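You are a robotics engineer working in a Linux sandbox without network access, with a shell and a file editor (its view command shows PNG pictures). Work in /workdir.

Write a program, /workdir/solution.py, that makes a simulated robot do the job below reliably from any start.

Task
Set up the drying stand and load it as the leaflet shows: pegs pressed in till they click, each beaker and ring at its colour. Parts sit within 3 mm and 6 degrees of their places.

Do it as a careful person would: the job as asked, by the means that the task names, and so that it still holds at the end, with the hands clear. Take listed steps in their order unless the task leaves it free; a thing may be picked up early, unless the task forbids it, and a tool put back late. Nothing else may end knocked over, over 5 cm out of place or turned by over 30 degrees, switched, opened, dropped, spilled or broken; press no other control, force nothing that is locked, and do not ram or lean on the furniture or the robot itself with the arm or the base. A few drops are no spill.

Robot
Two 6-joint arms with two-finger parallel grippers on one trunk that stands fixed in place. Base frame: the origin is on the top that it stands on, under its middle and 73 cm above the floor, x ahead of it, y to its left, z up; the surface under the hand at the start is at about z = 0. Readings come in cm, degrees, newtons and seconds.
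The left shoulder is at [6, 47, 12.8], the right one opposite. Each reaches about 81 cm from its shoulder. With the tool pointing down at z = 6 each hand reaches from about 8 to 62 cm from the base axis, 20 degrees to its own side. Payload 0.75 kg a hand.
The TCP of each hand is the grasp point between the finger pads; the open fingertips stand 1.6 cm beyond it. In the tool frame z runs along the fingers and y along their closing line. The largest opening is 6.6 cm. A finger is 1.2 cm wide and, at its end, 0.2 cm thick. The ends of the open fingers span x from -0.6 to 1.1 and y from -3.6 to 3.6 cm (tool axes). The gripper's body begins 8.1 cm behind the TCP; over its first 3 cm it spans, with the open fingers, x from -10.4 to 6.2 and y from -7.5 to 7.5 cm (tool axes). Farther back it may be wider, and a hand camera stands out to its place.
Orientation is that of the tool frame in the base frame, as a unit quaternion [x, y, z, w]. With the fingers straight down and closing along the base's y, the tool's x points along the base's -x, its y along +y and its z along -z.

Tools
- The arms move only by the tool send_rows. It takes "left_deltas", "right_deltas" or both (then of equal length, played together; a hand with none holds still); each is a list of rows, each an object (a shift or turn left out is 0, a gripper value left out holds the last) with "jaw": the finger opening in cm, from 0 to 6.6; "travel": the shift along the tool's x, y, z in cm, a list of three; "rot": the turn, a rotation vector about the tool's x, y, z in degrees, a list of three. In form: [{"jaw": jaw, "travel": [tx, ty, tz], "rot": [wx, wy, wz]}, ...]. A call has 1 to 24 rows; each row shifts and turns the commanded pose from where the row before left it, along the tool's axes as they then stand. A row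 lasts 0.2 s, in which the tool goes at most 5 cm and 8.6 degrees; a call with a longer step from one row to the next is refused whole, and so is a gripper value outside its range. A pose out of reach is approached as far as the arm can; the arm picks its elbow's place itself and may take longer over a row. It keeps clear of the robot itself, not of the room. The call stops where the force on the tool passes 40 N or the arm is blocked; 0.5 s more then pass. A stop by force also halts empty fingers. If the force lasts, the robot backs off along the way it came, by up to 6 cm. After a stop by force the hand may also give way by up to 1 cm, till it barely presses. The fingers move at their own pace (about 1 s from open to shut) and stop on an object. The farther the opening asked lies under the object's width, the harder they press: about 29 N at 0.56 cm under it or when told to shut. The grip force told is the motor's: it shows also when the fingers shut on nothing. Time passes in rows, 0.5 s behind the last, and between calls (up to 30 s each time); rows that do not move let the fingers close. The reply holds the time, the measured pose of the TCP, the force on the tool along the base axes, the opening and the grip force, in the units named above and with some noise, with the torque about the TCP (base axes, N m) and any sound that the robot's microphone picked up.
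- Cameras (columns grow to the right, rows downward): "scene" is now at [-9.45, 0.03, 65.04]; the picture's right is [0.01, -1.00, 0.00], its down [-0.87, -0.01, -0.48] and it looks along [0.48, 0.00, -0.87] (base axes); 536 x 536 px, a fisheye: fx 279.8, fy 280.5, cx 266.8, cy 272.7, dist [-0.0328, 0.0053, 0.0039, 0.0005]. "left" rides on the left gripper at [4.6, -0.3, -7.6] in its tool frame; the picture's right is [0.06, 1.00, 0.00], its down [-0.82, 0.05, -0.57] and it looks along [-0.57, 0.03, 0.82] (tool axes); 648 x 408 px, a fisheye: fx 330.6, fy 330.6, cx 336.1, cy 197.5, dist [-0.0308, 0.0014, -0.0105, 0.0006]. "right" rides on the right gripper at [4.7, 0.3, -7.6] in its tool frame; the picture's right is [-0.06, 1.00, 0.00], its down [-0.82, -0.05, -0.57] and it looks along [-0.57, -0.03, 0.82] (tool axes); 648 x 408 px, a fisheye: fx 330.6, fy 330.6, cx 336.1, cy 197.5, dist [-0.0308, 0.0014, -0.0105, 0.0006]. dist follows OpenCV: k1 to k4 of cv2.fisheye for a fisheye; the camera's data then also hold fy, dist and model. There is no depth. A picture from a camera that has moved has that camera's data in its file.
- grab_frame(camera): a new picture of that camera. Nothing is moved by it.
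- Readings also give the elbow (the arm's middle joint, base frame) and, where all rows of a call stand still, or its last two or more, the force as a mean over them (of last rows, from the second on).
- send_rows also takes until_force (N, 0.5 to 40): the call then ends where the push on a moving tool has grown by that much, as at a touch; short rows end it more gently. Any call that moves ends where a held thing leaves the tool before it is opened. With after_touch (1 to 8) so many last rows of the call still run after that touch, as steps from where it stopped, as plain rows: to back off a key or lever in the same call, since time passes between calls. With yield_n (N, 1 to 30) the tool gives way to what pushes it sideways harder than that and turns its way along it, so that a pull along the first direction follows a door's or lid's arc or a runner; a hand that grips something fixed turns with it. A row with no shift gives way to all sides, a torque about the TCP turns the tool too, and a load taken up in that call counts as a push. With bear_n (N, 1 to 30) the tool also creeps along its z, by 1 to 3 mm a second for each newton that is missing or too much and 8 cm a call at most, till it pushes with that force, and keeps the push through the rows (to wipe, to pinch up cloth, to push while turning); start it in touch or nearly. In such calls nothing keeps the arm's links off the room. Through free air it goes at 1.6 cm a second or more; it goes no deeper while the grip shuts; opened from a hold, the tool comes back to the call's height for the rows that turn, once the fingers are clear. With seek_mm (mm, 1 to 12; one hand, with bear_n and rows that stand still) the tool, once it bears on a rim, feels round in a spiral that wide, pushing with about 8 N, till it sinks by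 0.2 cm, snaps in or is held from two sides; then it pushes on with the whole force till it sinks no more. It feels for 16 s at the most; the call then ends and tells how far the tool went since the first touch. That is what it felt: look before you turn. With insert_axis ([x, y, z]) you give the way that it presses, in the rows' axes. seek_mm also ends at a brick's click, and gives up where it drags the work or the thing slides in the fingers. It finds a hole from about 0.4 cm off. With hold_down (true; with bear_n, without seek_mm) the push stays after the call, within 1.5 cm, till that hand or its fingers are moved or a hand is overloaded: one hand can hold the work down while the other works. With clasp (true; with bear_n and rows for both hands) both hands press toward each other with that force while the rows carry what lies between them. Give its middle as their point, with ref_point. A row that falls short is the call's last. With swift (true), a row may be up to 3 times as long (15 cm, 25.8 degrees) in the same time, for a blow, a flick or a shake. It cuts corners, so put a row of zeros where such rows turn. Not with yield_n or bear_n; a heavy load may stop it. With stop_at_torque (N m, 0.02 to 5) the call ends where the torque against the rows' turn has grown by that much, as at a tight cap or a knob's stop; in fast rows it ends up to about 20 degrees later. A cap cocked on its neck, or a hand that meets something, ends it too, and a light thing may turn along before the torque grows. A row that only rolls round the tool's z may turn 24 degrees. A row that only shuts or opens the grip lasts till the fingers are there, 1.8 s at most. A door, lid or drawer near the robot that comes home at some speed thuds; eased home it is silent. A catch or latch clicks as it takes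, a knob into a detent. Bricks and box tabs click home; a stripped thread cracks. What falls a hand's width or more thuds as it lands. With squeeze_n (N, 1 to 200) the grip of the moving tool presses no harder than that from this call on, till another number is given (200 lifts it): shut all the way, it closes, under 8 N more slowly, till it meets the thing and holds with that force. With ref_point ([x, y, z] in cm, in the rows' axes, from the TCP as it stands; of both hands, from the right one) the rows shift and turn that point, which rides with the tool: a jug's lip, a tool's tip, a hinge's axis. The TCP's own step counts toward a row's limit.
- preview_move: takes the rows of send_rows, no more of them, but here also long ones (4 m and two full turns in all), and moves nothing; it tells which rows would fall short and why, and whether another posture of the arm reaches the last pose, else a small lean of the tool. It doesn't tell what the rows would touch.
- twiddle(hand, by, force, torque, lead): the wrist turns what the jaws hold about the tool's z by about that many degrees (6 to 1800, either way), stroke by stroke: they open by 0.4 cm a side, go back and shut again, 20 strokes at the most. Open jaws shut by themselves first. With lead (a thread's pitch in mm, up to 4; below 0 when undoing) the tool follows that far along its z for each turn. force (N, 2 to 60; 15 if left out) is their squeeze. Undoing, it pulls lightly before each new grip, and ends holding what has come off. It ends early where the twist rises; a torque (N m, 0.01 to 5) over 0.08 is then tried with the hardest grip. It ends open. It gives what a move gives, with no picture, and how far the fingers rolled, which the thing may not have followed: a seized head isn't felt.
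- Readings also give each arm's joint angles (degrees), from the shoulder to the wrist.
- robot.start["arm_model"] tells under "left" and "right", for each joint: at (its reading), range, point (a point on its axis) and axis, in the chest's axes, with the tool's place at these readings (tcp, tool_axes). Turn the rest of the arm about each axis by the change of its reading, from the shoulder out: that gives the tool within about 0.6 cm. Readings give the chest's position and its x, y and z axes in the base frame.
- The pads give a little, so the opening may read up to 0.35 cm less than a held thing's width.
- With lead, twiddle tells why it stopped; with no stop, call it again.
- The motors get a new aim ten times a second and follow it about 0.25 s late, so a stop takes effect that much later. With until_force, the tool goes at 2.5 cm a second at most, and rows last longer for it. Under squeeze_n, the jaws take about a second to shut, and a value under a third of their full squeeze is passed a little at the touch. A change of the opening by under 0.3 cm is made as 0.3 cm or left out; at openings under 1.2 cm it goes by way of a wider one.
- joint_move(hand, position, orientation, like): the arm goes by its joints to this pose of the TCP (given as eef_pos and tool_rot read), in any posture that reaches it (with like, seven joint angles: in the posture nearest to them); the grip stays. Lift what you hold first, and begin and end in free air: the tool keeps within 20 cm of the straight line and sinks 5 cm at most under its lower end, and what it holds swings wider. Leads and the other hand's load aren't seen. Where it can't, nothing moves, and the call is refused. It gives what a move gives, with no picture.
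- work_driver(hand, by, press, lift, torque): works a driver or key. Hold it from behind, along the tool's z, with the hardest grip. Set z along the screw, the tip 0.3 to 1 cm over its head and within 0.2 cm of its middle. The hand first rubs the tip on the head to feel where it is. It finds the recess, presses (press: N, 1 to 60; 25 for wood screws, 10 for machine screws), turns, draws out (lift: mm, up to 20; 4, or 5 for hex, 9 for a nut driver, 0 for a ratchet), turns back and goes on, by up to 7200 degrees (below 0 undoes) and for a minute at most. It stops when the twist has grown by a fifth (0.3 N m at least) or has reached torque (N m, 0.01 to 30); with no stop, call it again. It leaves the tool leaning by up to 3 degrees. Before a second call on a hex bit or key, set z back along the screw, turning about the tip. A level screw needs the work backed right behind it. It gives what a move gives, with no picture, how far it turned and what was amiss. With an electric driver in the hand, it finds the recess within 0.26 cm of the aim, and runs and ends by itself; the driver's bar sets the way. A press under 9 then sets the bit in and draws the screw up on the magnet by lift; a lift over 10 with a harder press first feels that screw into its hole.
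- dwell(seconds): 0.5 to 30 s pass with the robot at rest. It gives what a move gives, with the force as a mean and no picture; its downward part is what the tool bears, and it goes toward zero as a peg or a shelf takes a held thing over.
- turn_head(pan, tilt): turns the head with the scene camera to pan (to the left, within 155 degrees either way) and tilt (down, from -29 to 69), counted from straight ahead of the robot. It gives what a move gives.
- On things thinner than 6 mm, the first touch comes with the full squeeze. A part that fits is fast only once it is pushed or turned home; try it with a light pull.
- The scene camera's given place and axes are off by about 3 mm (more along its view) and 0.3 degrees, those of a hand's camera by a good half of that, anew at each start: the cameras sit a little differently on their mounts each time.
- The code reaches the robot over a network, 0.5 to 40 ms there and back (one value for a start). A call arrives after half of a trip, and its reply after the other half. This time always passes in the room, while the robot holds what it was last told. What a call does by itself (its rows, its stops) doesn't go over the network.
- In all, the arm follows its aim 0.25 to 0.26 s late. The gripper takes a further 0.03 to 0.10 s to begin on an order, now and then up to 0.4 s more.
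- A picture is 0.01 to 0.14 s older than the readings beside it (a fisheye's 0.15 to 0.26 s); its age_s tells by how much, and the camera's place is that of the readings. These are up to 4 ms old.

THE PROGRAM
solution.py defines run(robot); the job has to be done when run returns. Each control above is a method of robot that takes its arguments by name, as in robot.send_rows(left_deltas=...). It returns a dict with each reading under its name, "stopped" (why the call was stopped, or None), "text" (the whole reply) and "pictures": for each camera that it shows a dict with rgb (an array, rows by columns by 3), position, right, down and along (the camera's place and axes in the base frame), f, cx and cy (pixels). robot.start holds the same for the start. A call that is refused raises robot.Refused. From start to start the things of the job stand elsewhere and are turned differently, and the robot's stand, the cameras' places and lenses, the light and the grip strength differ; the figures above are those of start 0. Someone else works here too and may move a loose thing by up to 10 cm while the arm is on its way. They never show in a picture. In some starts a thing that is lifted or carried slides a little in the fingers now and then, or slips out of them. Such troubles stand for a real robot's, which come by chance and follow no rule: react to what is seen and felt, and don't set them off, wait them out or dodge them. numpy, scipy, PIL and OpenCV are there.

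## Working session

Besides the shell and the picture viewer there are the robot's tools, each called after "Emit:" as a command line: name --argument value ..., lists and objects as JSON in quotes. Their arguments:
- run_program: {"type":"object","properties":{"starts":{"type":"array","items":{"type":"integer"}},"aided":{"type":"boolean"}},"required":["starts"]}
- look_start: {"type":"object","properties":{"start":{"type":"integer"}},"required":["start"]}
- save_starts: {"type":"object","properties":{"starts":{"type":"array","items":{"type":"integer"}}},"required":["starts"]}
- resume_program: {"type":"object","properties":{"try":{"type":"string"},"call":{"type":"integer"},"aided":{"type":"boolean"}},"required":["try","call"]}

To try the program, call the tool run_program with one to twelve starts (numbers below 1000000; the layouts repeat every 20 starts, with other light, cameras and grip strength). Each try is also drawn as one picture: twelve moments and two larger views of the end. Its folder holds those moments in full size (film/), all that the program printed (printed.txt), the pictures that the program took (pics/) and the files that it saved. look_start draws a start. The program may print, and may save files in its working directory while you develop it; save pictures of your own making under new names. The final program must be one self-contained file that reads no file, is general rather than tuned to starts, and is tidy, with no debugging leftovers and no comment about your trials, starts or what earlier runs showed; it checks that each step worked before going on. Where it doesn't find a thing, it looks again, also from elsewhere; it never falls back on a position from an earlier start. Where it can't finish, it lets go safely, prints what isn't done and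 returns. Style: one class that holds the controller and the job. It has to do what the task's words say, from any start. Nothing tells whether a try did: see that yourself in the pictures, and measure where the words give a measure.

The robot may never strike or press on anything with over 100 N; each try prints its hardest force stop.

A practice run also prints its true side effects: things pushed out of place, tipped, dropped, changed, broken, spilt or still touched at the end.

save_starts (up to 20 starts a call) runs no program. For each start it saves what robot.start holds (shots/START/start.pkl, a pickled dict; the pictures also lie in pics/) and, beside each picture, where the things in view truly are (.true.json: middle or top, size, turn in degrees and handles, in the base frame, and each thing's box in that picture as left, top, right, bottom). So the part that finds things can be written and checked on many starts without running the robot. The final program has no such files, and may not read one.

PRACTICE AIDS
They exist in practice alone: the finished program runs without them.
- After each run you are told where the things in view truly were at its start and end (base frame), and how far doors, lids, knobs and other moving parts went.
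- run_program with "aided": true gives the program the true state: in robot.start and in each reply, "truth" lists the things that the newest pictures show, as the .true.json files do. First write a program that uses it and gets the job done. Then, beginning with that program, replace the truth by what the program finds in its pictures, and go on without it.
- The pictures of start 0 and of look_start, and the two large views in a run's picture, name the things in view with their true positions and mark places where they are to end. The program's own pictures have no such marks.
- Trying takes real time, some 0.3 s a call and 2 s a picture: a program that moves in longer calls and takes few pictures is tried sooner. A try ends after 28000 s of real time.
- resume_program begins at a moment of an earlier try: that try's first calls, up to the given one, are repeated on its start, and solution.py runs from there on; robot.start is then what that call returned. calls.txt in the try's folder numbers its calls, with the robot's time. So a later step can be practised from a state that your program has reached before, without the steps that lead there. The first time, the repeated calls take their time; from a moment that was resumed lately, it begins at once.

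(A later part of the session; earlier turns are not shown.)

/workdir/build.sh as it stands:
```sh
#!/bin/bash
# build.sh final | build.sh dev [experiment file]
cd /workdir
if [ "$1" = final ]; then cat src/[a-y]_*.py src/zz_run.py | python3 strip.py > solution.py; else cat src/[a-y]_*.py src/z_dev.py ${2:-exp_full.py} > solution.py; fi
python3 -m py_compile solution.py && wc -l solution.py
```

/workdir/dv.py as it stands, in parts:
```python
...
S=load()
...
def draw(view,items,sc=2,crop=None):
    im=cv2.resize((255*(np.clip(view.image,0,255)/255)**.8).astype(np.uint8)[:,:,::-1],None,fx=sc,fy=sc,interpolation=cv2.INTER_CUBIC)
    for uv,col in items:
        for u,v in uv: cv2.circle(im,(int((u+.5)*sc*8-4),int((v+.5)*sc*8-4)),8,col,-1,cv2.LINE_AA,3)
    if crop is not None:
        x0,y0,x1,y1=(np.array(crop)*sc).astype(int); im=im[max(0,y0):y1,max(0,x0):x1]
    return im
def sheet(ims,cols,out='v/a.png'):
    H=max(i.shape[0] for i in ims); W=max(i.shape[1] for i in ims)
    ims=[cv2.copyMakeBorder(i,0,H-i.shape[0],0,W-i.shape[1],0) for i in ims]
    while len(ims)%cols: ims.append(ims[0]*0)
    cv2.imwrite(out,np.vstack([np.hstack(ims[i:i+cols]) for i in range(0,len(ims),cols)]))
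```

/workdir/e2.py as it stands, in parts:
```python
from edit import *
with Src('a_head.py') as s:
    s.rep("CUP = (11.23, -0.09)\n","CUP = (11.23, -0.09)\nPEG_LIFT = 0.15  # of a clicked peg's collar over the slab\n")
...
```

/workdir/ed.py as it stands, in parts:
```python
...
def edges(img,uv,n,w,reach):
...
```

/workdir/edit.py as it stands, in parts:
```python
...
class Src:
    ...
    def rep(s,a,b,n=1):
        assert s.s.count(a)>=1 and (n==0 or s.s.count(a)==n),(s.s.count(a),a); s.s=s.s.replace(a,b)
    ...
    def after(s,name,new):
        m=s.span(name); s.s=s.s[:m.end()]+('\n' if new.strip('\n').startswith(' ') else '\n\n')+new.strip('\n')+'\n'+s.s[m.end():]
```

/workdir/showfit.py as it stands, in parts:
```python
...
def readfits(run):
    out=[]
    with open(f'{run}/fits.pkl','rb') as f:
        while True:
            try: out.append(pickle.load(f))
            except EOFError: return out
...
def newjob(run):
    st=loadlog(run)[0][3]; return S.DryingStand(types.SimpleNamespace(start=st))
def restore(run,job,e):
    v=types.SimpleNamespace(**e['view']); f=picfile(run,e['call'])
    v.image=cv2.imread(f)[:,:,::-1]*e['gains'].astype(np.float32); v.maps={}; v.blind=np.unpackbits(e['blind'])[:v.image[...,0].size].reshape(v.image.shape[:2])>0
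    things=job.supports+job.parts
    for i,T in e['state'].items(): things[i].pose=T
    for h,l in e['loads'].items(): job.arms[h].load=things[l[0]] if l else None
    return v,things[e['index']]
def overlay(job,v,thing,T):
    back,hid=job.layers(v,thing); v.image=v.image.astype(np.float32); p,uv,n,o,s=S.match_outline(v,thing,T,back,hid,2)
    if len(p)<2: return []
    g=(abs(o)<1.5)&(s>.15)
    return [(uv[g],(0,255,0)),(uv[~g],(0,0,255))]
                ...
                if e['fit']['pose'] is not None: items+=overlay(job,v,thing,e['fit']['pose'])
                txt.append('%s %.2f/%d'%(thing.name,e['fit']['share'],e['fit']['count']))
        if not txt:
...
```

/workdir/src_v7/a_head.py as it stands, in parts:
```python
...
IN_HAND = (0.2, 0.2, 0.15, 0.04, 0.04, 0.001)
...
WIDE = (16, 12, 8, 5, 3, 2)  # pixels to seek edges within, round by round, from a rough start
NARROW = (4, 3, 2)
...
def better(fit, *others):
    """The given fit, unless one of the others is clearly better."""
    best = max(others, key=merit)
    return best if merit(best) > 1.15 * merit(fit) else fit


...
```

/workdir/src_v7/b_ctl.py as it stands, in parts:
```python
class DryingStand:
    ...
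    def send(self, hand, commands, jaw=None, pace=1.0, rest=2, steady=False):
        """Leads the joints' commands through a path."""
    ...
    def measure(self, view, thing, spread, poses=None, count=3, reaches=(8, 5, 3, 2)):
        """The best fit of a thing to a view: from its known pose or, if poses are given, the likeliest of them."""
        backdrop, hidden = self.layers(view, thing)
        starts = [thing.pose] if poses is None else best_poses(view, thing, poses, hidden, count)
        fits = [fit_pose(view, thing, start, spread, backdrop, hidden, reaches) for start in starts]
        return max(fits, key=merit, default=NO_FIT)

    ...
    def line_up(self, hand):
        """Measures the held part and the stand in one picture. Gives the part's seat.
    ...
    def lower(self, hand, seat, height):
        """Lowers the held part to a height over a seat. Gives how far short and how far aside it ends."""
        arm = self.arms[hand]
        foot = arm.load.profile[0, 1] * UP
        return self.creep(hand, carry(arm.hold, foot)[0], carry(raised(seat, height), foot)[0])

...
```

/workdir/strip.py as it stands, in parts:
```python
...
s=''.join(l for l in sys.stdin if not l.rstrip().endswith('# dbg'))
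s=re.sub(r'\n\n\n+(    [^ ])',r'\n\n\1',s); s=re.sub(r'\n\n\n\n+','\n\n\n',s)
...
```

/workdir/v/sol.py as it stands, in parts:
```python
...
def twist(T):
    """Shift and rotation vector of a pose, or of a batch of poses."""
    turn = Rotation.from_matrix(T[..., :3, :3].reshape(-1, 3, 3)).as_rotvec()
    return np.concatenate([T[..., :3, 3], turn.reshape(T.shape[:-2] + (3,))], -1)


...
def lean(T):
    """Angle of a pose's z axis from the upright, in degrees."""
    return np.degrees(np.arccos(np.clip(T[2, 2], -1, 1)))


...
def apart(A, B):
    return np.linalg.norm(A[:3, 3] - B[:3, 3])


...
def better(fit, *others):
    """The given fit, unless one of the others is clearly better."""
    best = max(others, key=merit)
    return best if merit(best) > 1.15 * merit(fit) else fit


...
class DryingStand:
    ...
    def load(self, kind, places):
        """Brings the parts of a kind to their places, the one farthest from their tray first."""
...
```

View /workdir/v/a.png

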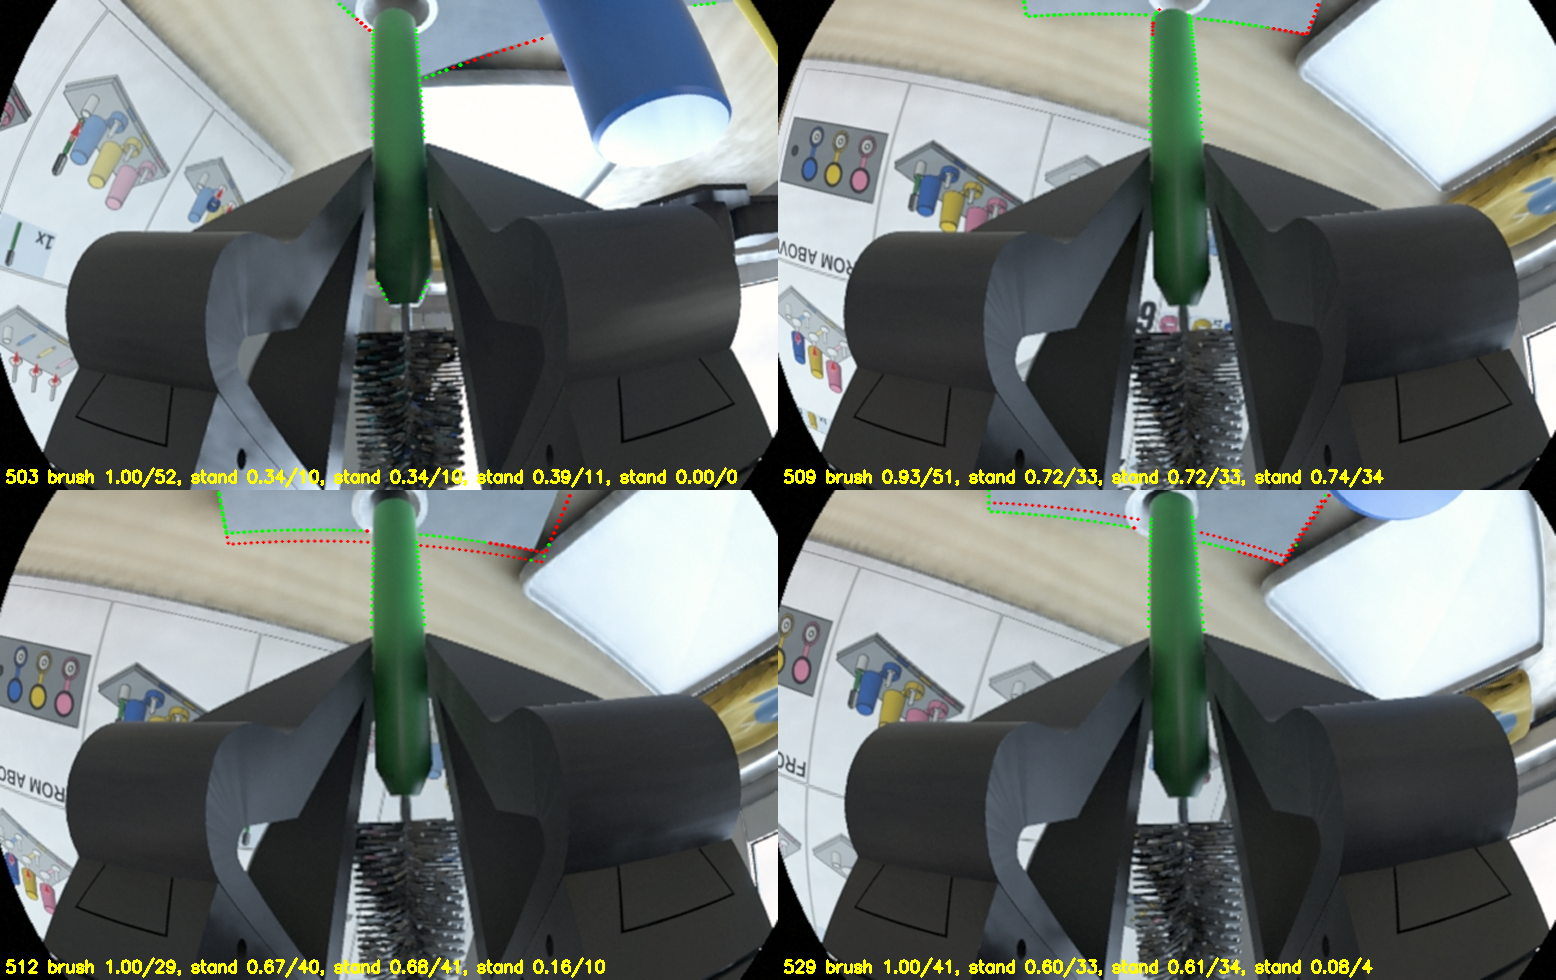

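```bash
cd /workdir && cat > t61.py <<'E'
import pickle,sys,numpy as np
f=open(f'runs/{sys.argv[1]}/log.pkl','rb'); a,b=int(sys.argv[2]),int(sys.argv[3])
while True:
    try: n,name,kw,d=pickle.load(f)
    except EOFError: break
    if a<=n<=b and name=='grab_frame':
        for t in d.get('truth') or []:
            if any(k in t['name'] for k in sys.argv[4:]): print(n,{k:v for k,v in t.items() if k not in('box','boxes','size')}, d['pictures'][kw['camera']].get('age_s'))
E
python3 t61.py 022_start79 497 548 base brush | cut -c1-220
```

```text
497 {'name': 'stone drying stand base', 'centre': [30.1, 3.0, 2.7], 'yaw': 23.0, 'tilt': 0, 'foot_top_z': [0.0, 5.4]} 0.222
497 {'name': 'small green brush', 'centre': [40.4, 7.5, 13.2], 'yaw': 84.0, 'tilt': 1, 'foot_top_z': [7.1, 19.3]} 0.222
503 {'name': 'stone drying stand base', 'centre': [30.1, 3.0, 2.7], 'yaw': 23.0, 'tilt': 0, 'foot_top_z': [0.0, 5.4]} 0.213
503 {'name': 'small green brush', 'centre': [40.5, 7.5, 11.9], 'yaw': 84.0, 'tilt': 1, 'foot_top_z': [5.7, 18.0]} 0.213
505 {'name': 'stone drying stand base', 'centre': [30.1, 3.0, 2.7], 'yaw': 23.0, 'tilt': 0, 'foot_top_z': [0.0, 5.4]} 0.23
505 {'name': 'small green brush', 'centre': [27.7, -1.5, 24.4], 'yaw': 64.0, 'tilt': 31, 'foot_top_z': [18.7, 30.2]} 0.23
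507 {'name': 'stone drying stand base', 'centre': [30.1, 3.0, 2.7], 'yaw': 23.0, 'tilt': 0, 'foot_top_z': [0.0, 5.4]} 0.225
507 {'name': 'small green brush', 'centre': [27.7, -1.5, 24.4], 'yaw': 64.0, 'tilt': 31, 'foot_top_z': [18.7, 30.2]} 0.225
509 {'name': 'stone drying stand base', 'centre': [30.1, 3.0, 2.7], 'yaw': 23.0, 'tilt': 0, 'foot_top_z': [0.0, 5.4]} 0.22
509 {'name': 'small green brush', 'centre': [41.1, 7.6, 14.8], 'yaw': 33.0, 'tilt': 13, 'foot_top_z': [8.6, 21.0]} 0.22
512 {'name': 'stone drying stand base', 'centre': [30.1, 3.0, 2.7], 'yaw': 23.0, 'tilt': 0, 'foot_top_z': [0.0, 5.4]} 0.241
512 {'name': 'small green brush', 'centre': [41.1, 7.9, 11.8], 'yaw': 33.0, 'tilt': 14, 'foot_top_z': [5.7, 18.0]} 0.241
521 {'name': 'stone drying stand base', 'centre': [30.1, 3.0, 2.7], 'yaw': 23.0, 'tilt': 0, 'foot_top_z': [0.0, 5.4]} 0.243
521 {'name': 'small green brush', 'centre': [41.0, 8.3, 13.6], 'yaw': 33.0, 'tilt': 16, 'foot_top_z': [7.5, 19.8]} 0.243
523 {'name': 'stone drying stand base', 'centre': [30.1, 3.0, 2.7], 'yaw': 23.0, 'tilt': 0, 'foot_top_z': [0.0, 5.4]} 0.216
523 {'name': 'small green brush', 'centre': [40.4, 8.1, 14.4], 'yaw': 44.0, 'tilt': 16, 'foot_top_z': [8.3, 20.6]} 0.216
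529 {'name': 'stone drying stand base', 'centre': [30.1, 3.0, 2.7], 'yaw': 23.0, 'tilt': 0, 'foot_top_z': [0.0, 5.4]} 0.231
529 {'name': 'small green brush', 'centre': [40.5, 7.8, 12.9], 'yaw': 45.0, 'tilt': 15, 'foot_top_z': [6.7, 19.1]} 0.231
547 {'name': 'stone drying stand base', 'centre': [30.1, 3.0, 2.7], 'yaw': 23.0, 'tilt': 0, 'foot_top_z': [0.0, 5.4]} 0.236
547 {'name': 'small green brush', 'centre': [40.5, 7.5, 8.1], 'yaw': 32.0, 'tilt': 0, 'foot_top_z': [2.0, 14.2]} 0.236
```

```bash
cd /workdir && cat > t62.py <<'E'
from showfit import *
run=glob.glob('runs/'+sys.argv[1]+'*')[0]; c=int(sys.argv[2]); job=newjob(run); ims=[]
for e in readfits(run):
    if e['call']==c and e['fit']['pose'] is not None:
        v,thing=restore(run,job,e)
        im=draw(v,overlay(job,v,thing,e['fit']['pose']),2.2)[:620,400:1080].copy()
        cv2.putText(im,'%s %.2f/%d'%(thing.name,e['fit']['share'],e['fit']['count']),(5,600),0,.7,(0,255,255),2); ims.append(im)
        print(e['fit']['share'],e['fit']['count'],S.twist(np.linalg.inv(thing.pose)@e['fit']['pose']))
sheet(ims,2)
E
python3 t62.py 022_start79 507
```

```text
0.6666666666666666 52 [-0.04  0.02  0.01 -0.    0.02 -0.  ]
0.6666666666666666 52 [-0.04  0.02  0.01 -0.    0.02 -0.  ]
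0.7846153846153846 51 [ 1.08 -0.04 -1.24 -0.01 -0.21 -0.  ]
0.8 52 [ 1.08 -0.04 -1.24 -0.01 -0.21 -0.  ]
```

View /workdir/v/a.png

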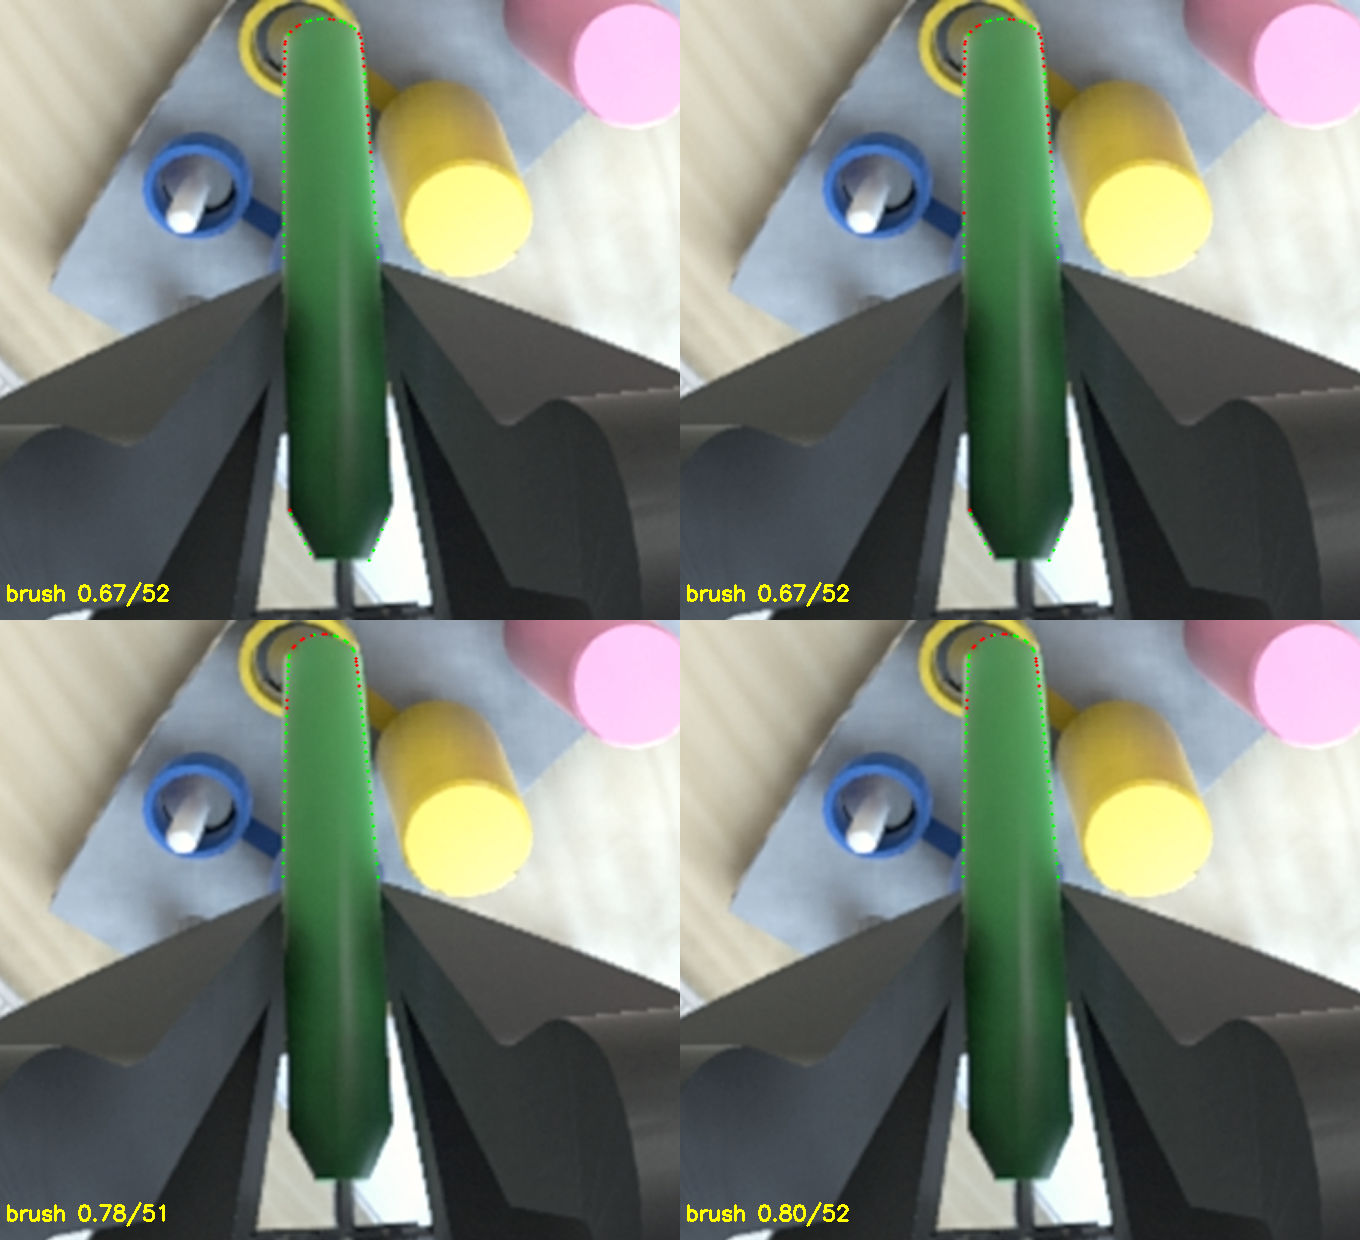

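```bash
cd /workdir && cat > t63.py <<'E'
from showfit import *
import itertools
for run in sorted(glob.glob('runs/01[4-9]*')+glob.glob('runs/02*')):
    if not os.path.exists(run+'/fits.pkl'): continue
    try: F=readfits(run)
    except Exception as ex: print(run,ex); continue
    n=0
    for (c,i),g in itertools.groupby(F,key=lambda e:(e['call'],e['index'])):
        g=list(g)
        if i not in sum(g[0]['loads'].values(),[]): continue
        n+=1
        if len(g)>1:
            f=[types.SimpleNamespace(**e['fit']) for e in g]; b=S.better(*f); T=g[0]['state'][i]
            d=lambda x: '-' if x.pose is None else '%.2f/%d %.1fcm %.0fdeg'%(x.share,x.count,S.apart(x.pose,T),S.lean(np.linalg.inv(T)@x.pose))
            print(run[5:],c,i,d(f[0]),'->',d(b) if b is not f[0] else 'kept (alt %s)'%d(max(f[1:],key=S.merit)))
    del F
E
python3 t63.py
```

```text
014_start41 320 11 0.78/91 0.0cm 0deg -> kept (alt 0.78/94 0.0cm 0deg)
014_start41 465 12 0.80/82 0.1cm 1deg -> kept (alt 0.80/82 0.1cm 1deg)
014_start41 670 15 0.73/43 0.1cm 1deg -> kept (alt 0.73/43 0.1cm 1deg)
014_start41 676 15 0.70/42 0.3cm 0deg -> kept (alt 0.70/42 0.3cm 0deg)
014_start41 682 15 0.74/45 0.2cm 0deg -> kept (alt 0.74/45 0.2cm 0deg)
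014_start41 688 15 0.76/47 0.1cm 1deg -> kept (alt 0.76/47 0.1cm 1deg)
014_start41 696 15 0.77/48 0.1cm 0deg -> kept (alt 0.77/48 0.1cm 0deg)
014_start41 701 15 0.71/36 0.1cm 0deg -> kept (alt 0.85/29 1.8cm 18deg)
014_start41 714 15 0.74/46 0.0cm 0deg -> kept (alt 0.76/47 0.0cm 0deg)
014_start41 723 15 0.77/37 0.0cm 0deg -> kept (alt 0.77/37 0.0cm 0deg)
014_start44 419 14 0.77/82 0.1cm 0deg -> kept (alt 0.77/82 0.1cm 0deg)
014_start45 351 9 0.80/66 0.0cm 0deg -> kept (alt 0.82/68 0.0cm 0deg)
014_start47 53 4 0.69/57 0.1cm 0deg -> kept (alt 0.69/57 0.1cm 0deg)
014_start47 58 4 0.78/66 0.0cm 0deg -> kept (alt 0.78/66 0.0cm 0deg)
014_start47 89 5 0.37/31 0.0cm 0deg -> kept (alt 0.37/31 0.0cm 0deg)
014_start47 92 5 0.74/64 0.0cm 1deg -> kept (alt 0.74/64 0.0cm 1deg)
014_start47 126 3 0.40/34 0.0cm 1deg -> kept (alt 0.37/34 0.1cm 3deg)
014_start47 164 6 0.52/33 0.1cm 0deg -> kept (alt 0.52/33 0.1cm 0deg)
014_start47 170 6 0.68/44 0.1cm 0deg -> kept (alt 0.68/44 0.1cm 0deg)
014_start47 210 8 0.55/34 0.1cm 0deg -> kept (alt 0.55/34 0.1cm 0deg)
014_start47 246 7 0.55/33 0.0cm 1deg -> kept (alt 0.53/31 0.0cm 2deg)
014_start47 284 9 0.61/58 0.1cm 1deg -> kept (alt 0.61/58 0.1cm 1deg)
014_start47 286 9 0.73/66 0.1cm 2deg -> kept (alt 0.73/66 0.1cm 1deg)
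014_start47 313 10 0.50/49 0.1cm 0deg -> kept (alt 0.51/50 0.1cm 0deg)
014_start47 360 11 0.74/94 0.1cm 0deg -> kept (alt 0.74/93 0.1cm 0deg)
014_start47 390 12 0.79/101 0.1cm 2deg -> kept (alt 0.79/101 0.1cm 2deg)
014_start47 392 12 0.77/85 0.2cm 1deg -> kept (alt 0.78/86 0.3cm 2deg)
014_start47 454 14 0.76/74 0.1cm 0deg -> kept (alt 0.76/74 0.1cm 0deg)
014_start48 223 7 0.75/44 0.1cm 1deg -> kept (alt 0.75/44 0.1cm 1deg)
014_start48 430 12 0.80/74 0.1cm 1deg -> kept (alt 0.80/74 0.1cm 1deg)
014_start49 433 13 0.78/87 0.1cm 1deg -> kept (alt 0.80/94 0.1cm 1deg)
014_start49 541 15 0.78/46 0.1cm 0deg -> kept (alt 0.82/42 1.0cm 11deg)
014_start49 553 15 0.80/47 0.1cm 1deg -> kept (alt 0.80/47 0.1cm 1deg)
014_start49 571 15 0.76/45 0.1cm 1deg -> kept (alt 0.82/40 1.2cm 13deg)
014_start49 583 15 0.77/46 0.1cm 1deg -> kept (alt 0.86/42 1.7cm 14deg)
014_start53 53 4 0.77/62 0.0cm 0deg -> kept (alt 0.77/62 0.0cm 0deg)
014_start53 127 3 0.75/66 0.0cm 0deg -> kept (alt 0.82/72 0.1cm 2deg)
014_start53 169 6 0.57/37 0.0cm 0deg -> kept (alt 0.57/37 0.0cm 0deg)
014_start53 210 8 0.68/43 0.0cm 1deg -> kept (alt 0.68/43 0.0cm 1deg)
014_start53 246 7 0.52/32 0.0cm 0deg -> kept (alt 0.51/31 0.0cm 0deg)
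014_start53 251 7 0.72/43 0.0cm 1deg -> kept (alt 0.73/43 0.0cm 1deg)
014_start53 403 13 0.75/62 0.0cm 1deg -> kept (alt 0.74/61 0.2cm 2deg)
014_start53 429 12 0.80/86 0.1cm 1deg -> kept (alt 0.81/87 0.1cm 1deg)
014_start53 519 15 0.74/48 0.2cm 1deg -> 0.96/52 1.7cm 17deg
014_start53 545 15 0.72/36 0.1cm 1deg -> 0.85/44 0.5cm 0deg
014_start53 703 15 0.67/33 0.0cm 0deg -> kept (alt 0.67/33 0.0cm 0deg)
014_start53 705 15 0.65/31 0.0cm 0deg -> 0.72/34 0.8cm 11deg
014_start53 736 15 0.74/31 0.1cm 0deg -> kept (alt 0.74/31 0.1cm 0deg)
014_start53 761 15 0.71/30 0.0cm 0deg -> 0.83/30 1.5cm 1deg
014_start53 763 15 0.74/32 0.1cm 0deg -> kept (alt 0.77/34 1.2cm 2deg)
017_start49 24 15 0.76/52 0.1cm 1deg -> kept (alt 0.83/49 1.2cm 13deg)
018_start32 52 3 0.48/39 0.1cm 1deg -> kept (alt 0.48/41 0.1cm 2deg)
018_start32 58 3 0.79/65 0.0cm 1deg -> kept (alt 0.79/65 0.0cm 1deg)
018_start32 126 4 0.52/46 0.0cm 2deg -> kept (alt 0.45/39 0.1cm 3deg)
018_start32 145 4 0.56/51 0.1cm 0deg -> kept (alt 0.56/50 0.1cm 0deg)
018_start32 147 4 0.43/35 0.1cm 1deg -> kept (alt 0.44/36 0.1cm 1deg)
018_start32 153 4 0.72/64 0.1cm 1deg -> 0.83/70 0.1cm 4deg
018_start32 166 4 0.59/47 0.2cm 4deg -> kept (alt 0.58/52 0.1cm 4deg)
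018_start32 168 4 0.44/35 0.0cm 0deg -> kept (alt 0.44/35 0.0cm 1deg)
018_start32 208 8 0.63/41 0.1cm 0deg -> kept (alt 0.62/39 0.1cm 1deg)
018_start32 261 6 0.67/43 0.1cm 0deg -> kept (alt 0.67/43 0.1cm 0deg)
018_start32 267 6 0.76/52 0.1cm 0deg -> kept (alt 0.79/52 0.1cm 0deg)
018_start32 301 7 0.66/39 0.1cm 1deg -> kept (alt 0.66/39 0.1cm 1deg)
018_start32 304 7 0.79/46 0.1cm 1deg -> kept (alt 0.79/46 0.1cm 0deg)
018_start32 375 10 0.72/94 0.2cm 1deg -> kept (alt 0.74/96 0.2cm 3deg)
018_start32 540 15 0.78/43 0.1cm 0deg -> 0.95/41 1.8cm 16deg
018_start34 54 3 0.63/53 0.1cm 2deg -> kept (alt 0.63/53 0.1cm 2deg)
018_start34 92 5 0.77/85 0.1cm 1deg -> kept (alt 0.76/81 0.1cm 0deg)
018_start34 94 5 0.71/80 0.1cm 1deg -> kept (alt 0.73/82 0.1cm 1deg)
018_start34 101 5 0.80/83 0.0cm 0deg -> kept (alt 0.80/83 0.0cm 0deg)
018_start34 141 4 0.67/57 0.0cm 1deg -> kept (alt 0.67/57 0.0cm 1deg)
018_start34 145 4 0.77/67 0.1cm 0deg -> kept (alt 0.77/67 0.1cm 0deg)
018_start34 175 6 0.61/40 0.0cm 1deg -> kept (alt 0.60/39 0.0cm 0deg)
018_start34 197 6 0.55/37 0.0cm 0deg -> kept (alt 0.56/38 0.0cm 0deg)
018_start34 199 6 0.60/41 0.0cm 0deg -> kept (alt 0.60/41 0.0cm 0deg)
018_start34 239 8 0.50/28 0.0cm 1deg -> kept (alt 0.50/28 0.0cm 1deg)
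018_start34 245 8 0.79/46 0.0cm 0deg -> kept (alt 0.79/46 0.0cm 0deg)
018_start34 272 7 0.52/31 0.1cm 0deg -> kept (alt 0.52/31 0.1cm 0deg)
018_start34 387 11 0.74/96 0.1cm 0deg -> kept (alt 0.74/96 0.1cm 0deg)
018_start34 444 13 0.79/107 0.2cm 2deg -> kept (alt 0.79/107 0.2cm 2deg)
018_start34 510 15 0.69/54 0.1cm 0deg -> kept (alt 0.73/47 1.8cm 15deg)
018_start35 100 4 0.47/38 0.1cm 0deg -> kept (alt 0.46/39 0.0cm 1deg)
018_start35 133 3 0.56/48 0.0cm 0deg -> kept (alt 0.60/50 0.0cm 0deg)
018_start35 169 6 0.67/43 0.1cm 2deg -> kept (alt 0.67/43 0.1cm 2deg)
018_start35 171 6 0.77/53 0.2cm 1deg -> kept (alt 0.75/52 0.2cm 1deg)
018_start35 196 6 0.65/43 0.0cm 0deg -> kept (alt 0.67/45 0.0cm 1deg)
018_start35 198 6 0.55/36 0.2cm 1deg -> kept (alt 0.56/35 0.2cm 2deg)
018_start35 205 6 0.78/53 0.1cm 1deg -> kept (alt 0.78/53 0.1cm 1deg)
018_start35 223 6 0.62/41 0.2cm 1deg -> kept (alt 0.62/41 0.2cm 1deg)
018_start35 225 6 0.66/43 0.1cm 0deg -> kept (alt 0.65/42 0.1cm 1deg)
018_start35 231 6 0.76/53 0.2cm 2deg -> kept (alt 0.77/54 0.2cm 2deg)
018_start35 260 6 0.58/38 0.1cm 0deg -> kept (alt 0.58/38 0.1cm 0deg)
018_start35 262 6 0.54/36 0.1cm 0deg -> kept (alt 0.53/37 0.1cm 0deg)
018_start35 268 6 0.79/54 0.1cm 1deg -> kept (alt 0.79/54 0.1cm 1deg)
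018_start35 314 8 0.53/33 0.1cm 0deg -> kept (alt 0.54/34 0.1cm 1deg)
018_start35 317 8 0.67/42 0.0cm 0deg -> kept (alt 0.68/43 0.0cm 1deg)
018_start35 329 8 0.52/32 0.0cm 0deg -> kept (alt 0.50/31 0.0cm 1deg)
018_start35 331 8 0.74/45 0.1cm 1deg -> kept (alt 0.74/45 0.1cm 1deg)
018_start35 373 7 0.60/36 0.0cm 0deg -> kept (alt 0.61/37 0.0cm 0deg)
018_start35 377 7 0.75/45 0.1cm 0deg -> kept (alt 0.75/45 0.1cm 0deg)
018_start35 389 7 0.56/33 0.1cm 1deg -> kept (alt 0.56/33 0.1cm 1deg)
018_start35 391 7 0.61/35 0.0cm 0deg -> kept (alt 0.61/35 0.0cm 0deg)
018_start35 397 7 0.75/44 0.0cm 0deg -> kept (alt 0.75/45 0.0cm 0deg)
018_start35 554 14 0.79/91 0.1cm 0deg -> kept (alt 0.85/96 0.2cm 1deg)
018_start35 585 13 0.75/68 0.0cm 2deg -> kept (alt 0.75/68 0.0cm 2deg)
018_start35 621 12 0.79/90 0.1cm 2deg -> kept (alt 0.79/90 0.1cm 2deg)
018_start35 624 12 0.72/63 0.1cm 2deg -> kept (alt 0.70/62 0.1cm 2deg)
018_start35 716 15 0.62/43 0.1cm 0deg -> 0.87/53 1.5cm 12deg
018_start37 442 12 0.80/83 0.1cm 0deg -> kept (alt 0.81/84 0.1cm 0deg)
018_start38 102 4 0.74/64 0.1cm 1deg -> kept (alt 0.74/64 0.1cm 1deg)
018_start38 138 3 0.72/62 0.1cm 2deg -> kept (alt 0.72/64 0.1cm 1deg)
018_start38 182 6 0.73/36 0.0cm 0deg -> kept (alt 0.73/36 0.0cm 0deg)
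018_start38 223 8 0.80/39 0.0cm 0deg -> kept (alt 0.78/40 0.0cm 0deg)
018_start38 262 7 0.65/31 0.0cm 0deg -> kept (alt 0.65/31 0.0cm 0deg)
018_start38 462 12 0.79/83 0.1cm 0deg -> kept (alt 0.79/83 0.1cm 0deg)
018_start40 206 8 0.78/42 0.1cm 0deg -> kept (alt 0.77/44 0.1cm 1deg)
018_start50 191 6 0.78/52 0.2cm 2deg -> kept (alt 0.78/52 0.2cm 2deg)
018_start50 223 6 0.55/37 0.2cm 0deg -> kept (alt 0.55/36 0.2cm 0deg)
018_start50 225 6 0.66/40 0.1cm 1deg -> kept (alt 0.66/40 0.1cm 1deg)
018_start50 231 6 0.78/51 0.2cm 2deg -> kept (alt 0.78/51 0.2cm 2deg)
018_start50 273 8 0.77/47 0.0cm 0deg -> kept (alt 0.77/47 0.0cm 0deg)
018_start50 352 9 0.59/51 0.1cm 1deg -> kept (alt 0.63/52 0.1cm 1deg)
018_start50 415 11 0.79/99 0.0cm 0deg -> kept (alt 0.79/99 0.0cm 0deg)
018_start50 445 12 0.69/84 0.1cm 0deg -> kept (alt 0.69/84 0.1cm 0deg)
018_start50 503 13 0.77/98 0.0cm 0deg -> kept (alt 0.79/101 0.0cm 0deg)
018_start50 533 13 0.69/54 0.1cm 0deg -> kept (alt 0.61/59 1.0cm 41deg)
020_start60 183 6 0.61/36 0.0cm 0deg -> kept (alt 0.63/37 0.0cm 0deg)
020_start60 661 15 0.14/8 0.3cm 0deg -> 0.84/43 0.7cm 2deg
020_start60 681 15 0.74/49 0.3cm 1deg -> kept (alt 0.80/52 0.3cm 2deg)
020_start60 756 15 - -> 0.47/9 2.2cm 20deg
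020_start60 767 15 0.52/12 0.0cm 1deg -> 1.00/11 2.8cm 24deg
020_start60 769 15 0.55/11 0.1cm 1deg -> 1.00/15 2.7cm 19deg
020_start64 131 4 0.66/55 0.1cm 1deg -> kept (alt 0.66/55 0.1cm 1deg)
020_start64 255 6 0.78/43 0.0cm 0deg -> kept (alt 0.68/36 0.1cm 0deg)
020_start64 258 6 0.69/38 0.1cm 1deg -> kept (alt 0.73/41 0.1cm 1deg)
020_start64 580 12 0.71/57 0.1cm 1deg -> kept (alt 0.71/57 0.1cm 1deg)
020_start66 140 4 0.34/31 0.4cm 1deg -> 0.43/40 0.4cm 10deg
020_start66 142 4 0.02/2 0.1cm 0deg -> 0.32/31 2.9cm 35deg
020_start66 169 4 0.06/5 0.1cm 0deg -> 0.63/78 1.4cm 6deg
020_start66 228 4 0.77/44 0.1cm 4deg -> kept (alt 0.88/43 0.1cm 3deg)
021_start61 165 3 0.62/16 0.0cm 0deg -> 0.83/30 0.2cm 7deg
021_start61 365 11 0.25/30 0.3cm 1deg -> 0.76/91 2.0cm 1deg
021_start61 367 11 0.78/92 0.2cm 1deg -> kept (alt 0.78/92 0.2cm 1deg)
021_start61 371 11 0.74/76 0.0cm 0deg -> kept (alt 0.74/76 0.0cm 0deg)
021_start61 497 12 0.79/71 0.1cm 1deg -> kept (alt 0.80/72 0.1cm 1deg)
021_start61 545 15 0.36/13 0.3cm 4deg -> kept (alt 0.40/10 0.6cm 1deg)
021_start61 554 15 0.40/4 0.3cm 2deg -> 0.90/9 1.7cm 4deg
021_start62 75 5 0.12/10 0.0cm 4deg -> 0.81/79 1.9cm 8deg
021_start62 581 14 0.77/80 0.1cm 0deg -> kept (alt 0.77/80 0.1cm 0deg)
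021_start63 412 11 0.72/91 0.2cm 1deg -> kept (alt 0.72/91 0.2cm 1deg)
021_start63 446 10 0.79/97 0.1cm 1deg -> kept (alt 0.79/97 0.1cm 1deg)
021_start63 603 14 0.79/73 0.0cm 0deg -> kept (alt 0.67/60 1.0cm 24deg)
021_start65 101 3 0.44/41 0.3cm 5deg -> 0.77/61 2.3cm 10deg
021_start65 333 11 0.62/74 0.3cm 3deg -> 0.97/116 0.7cm 14deg
021_start65 383 9 0.77/64 0.1cm 1deg -> kept (alt 0.77/63 0.1cm 1deg)
021_start66 155 4 0.77/20 0.2cm 3deg -> kept (alt 0.73/19 0.2cm 3deg)
021_start66 630 14 0.76/69 0.1cm 2deg -> kept (alt 0.76/70 0.2cm 2deg)
021_start66 632 14 0.66/59 0.5cm 3deg -> kept (alt 0.64/58 0.5cm 3deg)
021_start66 635 14 0.58/39 0.1cm 0deg -> kept (alt 0.61/41 0.1cm 0deg)
021_start68 299 6 0.80/43 0.2cm 0deg -> kept (alt 0.80/43 0.2cm 0deg)
021_start68 302 6 0.42/24 0.1cm 2deg -> kept (alt 0.44/25 0.3cm 1deg)
021_start68 528 10 0.76/101 0.1cm 0deg -> kept (alt 0.76/101 0.1cm 0deg)
021_start69 155 5 0.48/15 0.1cm 2deg -> 0.84/31 0.3cm 5deg
021_start69 158 5 0.78/25 0.0cm 0deg -> kept (alt 0.78/25 0.0cm 0deg)
021_start69 417 10 0.77/95 0.1cm 0deg -> kept (alt 0.77/95 0.1cm 0deg)
021_start69 433 10 0.78/102 0.1cm 1deg -> kept (alt 0.80/102 0.1cm 1deg)
021_start69 578 12 0.78/108 0.1cm 2deg -> kept (alt 0.80/111 0.2cm 2deg)
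021_start69 582 12 0.79/83 0.0cm 1deg -> kept (alt 0.81/85 0.1cm 3deg)
022_start70 210 6 0.77/49 0.0cm 0deg -> kept (alt 0.77/49 0.0cm 0deg)
022_start70 247 8 0.69/43 0.1cm 1deg -> kept (alt 0.69/43 0.1cm 1deg)
022_start70 253 8 0.73/46 0.0cm 0deg -> kept (alt 0.73/46 0.0cm 0deg)
022_start70 322 9 0.63/54 0.2cm 1deg -> kept (alt 0.66/56 0.2cm 1deg)
022_start70 389 11 0.79/100 0.2cm 0deg -> kept (alt 0.80/101 0.2cm 0deg)
022_start70 496 13 0.76/98 0.1cm 1deg -> kept (alt 0.54/76 0.9cm 19deg)
022_start70 524 14 0.74/102 0.2cm 1deg -> kept (alt 0.75/103 0.2cm 1deg)
022_start70 526 14 0.73/96 0.1cm 0deg -> 0.88/114 0.1cm 0deg
022_start71 419 14 0.76/87 0.1cm 0deg -> 0.85/95 0.1cm 1deg
022_start71 422 14 0.79/64 0.0cm 0deg -> kept (alt 0.80/67 0.1cm 0deg)
022_start71 482 13 0.79/84 0.1cm 1deg -> kept (alt 0.79/84 0.1cm 1deg)
022_start72 52 3 0.74/60 0.0cm 0deg -> kept (alt 0.74/60 0.0cm 0deg)
022_start72 126 4 0.80/66 0.0cm 0deg -> kept (alt 0.80/66 0.0cm 0deg)
022_start72 217 6 0.80/51 0.0cm 0deg -> kept (alt 0.80/51 0.0cm 0deg)
022_start72 451 13 0.78/77 0.1cm 1deg -> kept (alt 0.77/77 0.0cm 3deg)
022_start72 481 12 0.73/54 0.1cm 0deg -> kept (alt 0.73/54 0.1cm 0deg)
022_start73 433 13 0.74/63 0.1cm 1deg -> kept (alt 0.74/63 0.1cm 1deg)
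022_start73 458 12 0.72/79 0.1cm 1deg -> kept (alt 0.74/82 0.1cm 2deg)
022_start73 494 15 0.79/38 0.1cm 0deg -> kept (alt 0.92/36 2.1cm 21deg)
022_start74 390 11 0.75/94 0.0cm 0deg -> kept (alt 0.75/94 0.0cm 0deg)
022_start74 395 11 0.72/93 0.0cm 0deg -> kept (alt 0.72/93 0.0cm 0deg)
022_start74 417 12 0.75/101 0.1cm 1deg -> 0.86/114 0.2cm 3deg
022_start74 452 13 0.80/94 0.0cm 0deg -> kept (alt 0.80/94 0.0cm 1deg)
022_start74 480 14 0.74/77 0.1cm 0deg -> kept (alt 0.76/79 0.1cm 0deg)
022_start74 483 14 0.67/59 0.1cm 1deg -> kept (alt 0.58/52 0.5cm 4deg)
022_start75 579 15 0.78/45 0.0cm 0deg -> kept (alt 0.87/41 1.4cm 12deg)
022_start76 359 11 0.79/99 0.1cm 0deg -> kept (alt 0.79/99 0.1cm 0deg)
022_start76 361 11 0.80/94 0.0cm 0deg -> kept (alt 0.80/94 0.0cm 0deg)
022_start76 364 11 0.76/91 0.0cm 0deg -> kept (alt 0.76/91 0.0cm 0deg)
022_start76 429 14 0.72/94 0.1cm 1deg -> kept (alt 0.72/95 0.0cm 1deg)
022_start76 431 14 0.80/82 0.0cm 0deg -> kept (alt 0.80/81 0.0cm 0deg)
022_start77 481 12 0.79/81 0.1cm 0deg -> kept (alt 0.82/85 0.2cm 1deg)
022_start79 400 12 0.79/108 0.1cm 1deg -> kept (alt 0.82/111 0.2cm 2deg)
022_start79 404 12 0.77/89 0.0cm 1deg -> kept (alt 0.77/89 0.0cm 1deg)
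022_start79 507 15 0.67/52 0.0cm 1deg -> 0.80/52 1.6cm 12deg
022_start82 536 14 0.72/91 0.1cm 0deg -> kept (alt 0.74/92 0.1cm 0deg)
022_start83 165 6 0.68/47 0.2cm 1deg -> kept (alt 0.64/45 0.2cm 1deg)
022_start83 213 8 0.79/55 0.1cm 0deg -> kept (alt 0.77/54 0.1cm 0deg)
022_start83 257 7 0.75/50 0.1cm 0deg -> kept (alt 0.75/50 0.1cm 0deg)
022_start83 442 14 0.77/87 0.1cm 1deg -> kept (alt 0.75/86 0.1cm 1deg)
```

```bash
cd /workdir && cat edit.py | head -30; grep -n "def check_hold" -A22 src/b_ctl.py | cut -c1-150; grep -n "def enter" -A8 src/b_ctl.py
```

```text
"""source editing helpers"""
import re
class Src:
    def __init__(s,name): s.p='/workdir/src/'+name; s.s=open(s.p).read()
    def __enter__(s): return s
    def __exit__(s,t,*a):
        if t is None: open(s.p,'w').write(s.s)
    def rep(s,a,b,n=1):
        assert s.s.count(a)>=1 and (n==0 or s.s.count(a)==n),(s.s.count(a),a); s.s=s.s.replace(a,b)
    def span(s,name):
        m=re.search(r'^    def %s\(self.*?(?=\n    def |\n    # -----|\Z)'%name,s.s,re.S|re.M) or re.search(r'^def %s\(.*?(?=\n\ndef |\n\n# -----|\Z)'%name,s.s,re.S|re.M)
        assert m,name; return m
    def method(s,name,new):
        m=s.span(name); s.s=s.s[:m.start()]+new.strip('\n')+'\n'+s.s[m.end():] if new else s.s[:m.start()]+s.s[m.end()+1:]
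    def after(s,name,new):
        m=s.span(name); s.s=s.s[:m.end()]+('\n' if new.strip('\n').startswith(' ') else '\n\n')+new.strip('\n')+'\n'+s.s[m.end():]
287:    def check_hold(self, hand, view):
288-        """Measures how the part lies in the fingers, where it may have slid or turned."""
289-        arm = self.arms[hand]
290-        fit = self.measure(view, arm.load, IN_HAND)
291-        if fit.share < 0.8:
292-            slides = box(np.linspace(-1, 1, 9), [0], np.linspace(-1.5, 2.5, 17))[:, None]
293-            swings = pose(PAD + slides, np.outer(np.radians(np.arange(-40, 41, 4)), (0, 1, 0))).reshape(-1, 4, 4)
294-            poses = view.tool @ swings @ pose(-PAD) @ arm.hold
295-            fit = better(fit, self.measure(view, arm.load, IN_HAND, reaches=WIDE),
296-                         *(self.measure(view, arm.load, IN_HAND, poses, 3, reaches) for reaches in (WIDE[1:], NARROW)))
297-        print('   hold', arm.load.name, '%.2f' % fit.share, fit.count, None if fit.pose is None else twist(np.linalg.inv(arm.load.pose) @ fit.pose
298-        arm.doubts += 1
299-        if fit.share > 0.5 and fit.count > 15:
300-            arm.load.pose, arm.hold, arm.doubts = fit.pose, np.linalg.inv(view.tool) @ fit.pose, 0
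301-        elif arm.doubts > 1 and fit.share < 0.45:
302-            self.set_aside(hand)
303-            raise RuntimeError(f'the {self.work.name} could not be made out in the fingers')
304-
305-    def viewpoint(self, hand, target, distance, swing=0, tilt=0, margin=4.0):
306-        """Joint readings at which the hand camera sees a target well, as near the asked view as can be."""
307-        arm = self.arms[hand]
308-        swings, tilts, backs = (a.ravel() for a in np.meshgrid(np.arange(-120, 121, 15), np.arange(-10, 51, 10), (0, 3, 6)))
309-        bearing = np.arctan2(*(target - arm.points[0])[1::-1])
625:    def enter(self, hand, seat):
626-        """Lowers a peg's pin into its hole, or the brush into its cup; the brush feels about for the mouth."""
627-        part = self.arms[hand].load
628-        self.lower(hand, seat, part.grasp.entry + 0.35)
629-        seat = self.line_up(hand)
630-        if 'peg' in part.kind:
631-            return self.lower(hand, seat, part.grasp.guided)[0] < 0.25
632-        ahead = unit(self.tool(hand)[:3, 2] * [1, 1, 0])
633-        for away, left in MOUTH_OFFSETS:
```

```bash
cd /workdir && cat > e1.py <<'E'
from edit import Src
with Src('b_ctl.py') as s:
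    s.rep('''        """Measures how the part lies in the fingers, where it may have slid or turned."""
''','''        """Measures how the part lies in the fingers, where it may have slid or turned.

        A swing toward the camera hardly shows, so a big change is believed only if it explains many more edges."""
''')
    s.rep('''            fit = better(fit, self.measure(view, arm.load, IN_HAND, reaches=WIDE),
                         *(self.measure(view, arm.load, IN_HAND, poses, 3, reaches) for reaches in (WIDE[1:], NARROW)))
''','''            others = [self.measure(view, arm.load, IN_HAND, starts, 3, reaches)
                      for starts, reaches in ((None, WIDE), (poses, WIDE[1:]), (poses, NARROW))]
            fit = better(fit, *(other for other in others if other.count > 1.35 * fit.count
                                or (other.count and apart(other.pose, arm.load.pose) < 0.5)))
''')
    s.rep('''        self.lower(hand, seat, part.grasp.entry + 0.35)
        seat = self.line_up(hand)
''','''        self.lower(hand, seat, part.grasp.entry + 0.35)
        self.settle(hand)
        seat = self.line_up(hand)
''')
    s.after('send','''
    def settle(self, hand):
        """Lets the arm come to rest, as a picture is a little older than the readings beside it."""
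        self.send(hand, [], steady=True)
''')
with Src('a_head.py') as s:
    s.rep("best = max(others, key=merit)\n","best = max(others, key=merit, default=fit)\n")
E
python3 e1.py && ./build.sh dev && timeout 550 python3 t19.py 3 2>&1 | tail -3
```

```text
1492 solution.py
   REVIEW brush [-0.  0.  0.] lean 0.0
The drying stand is set up and loaded.
275 1260
```

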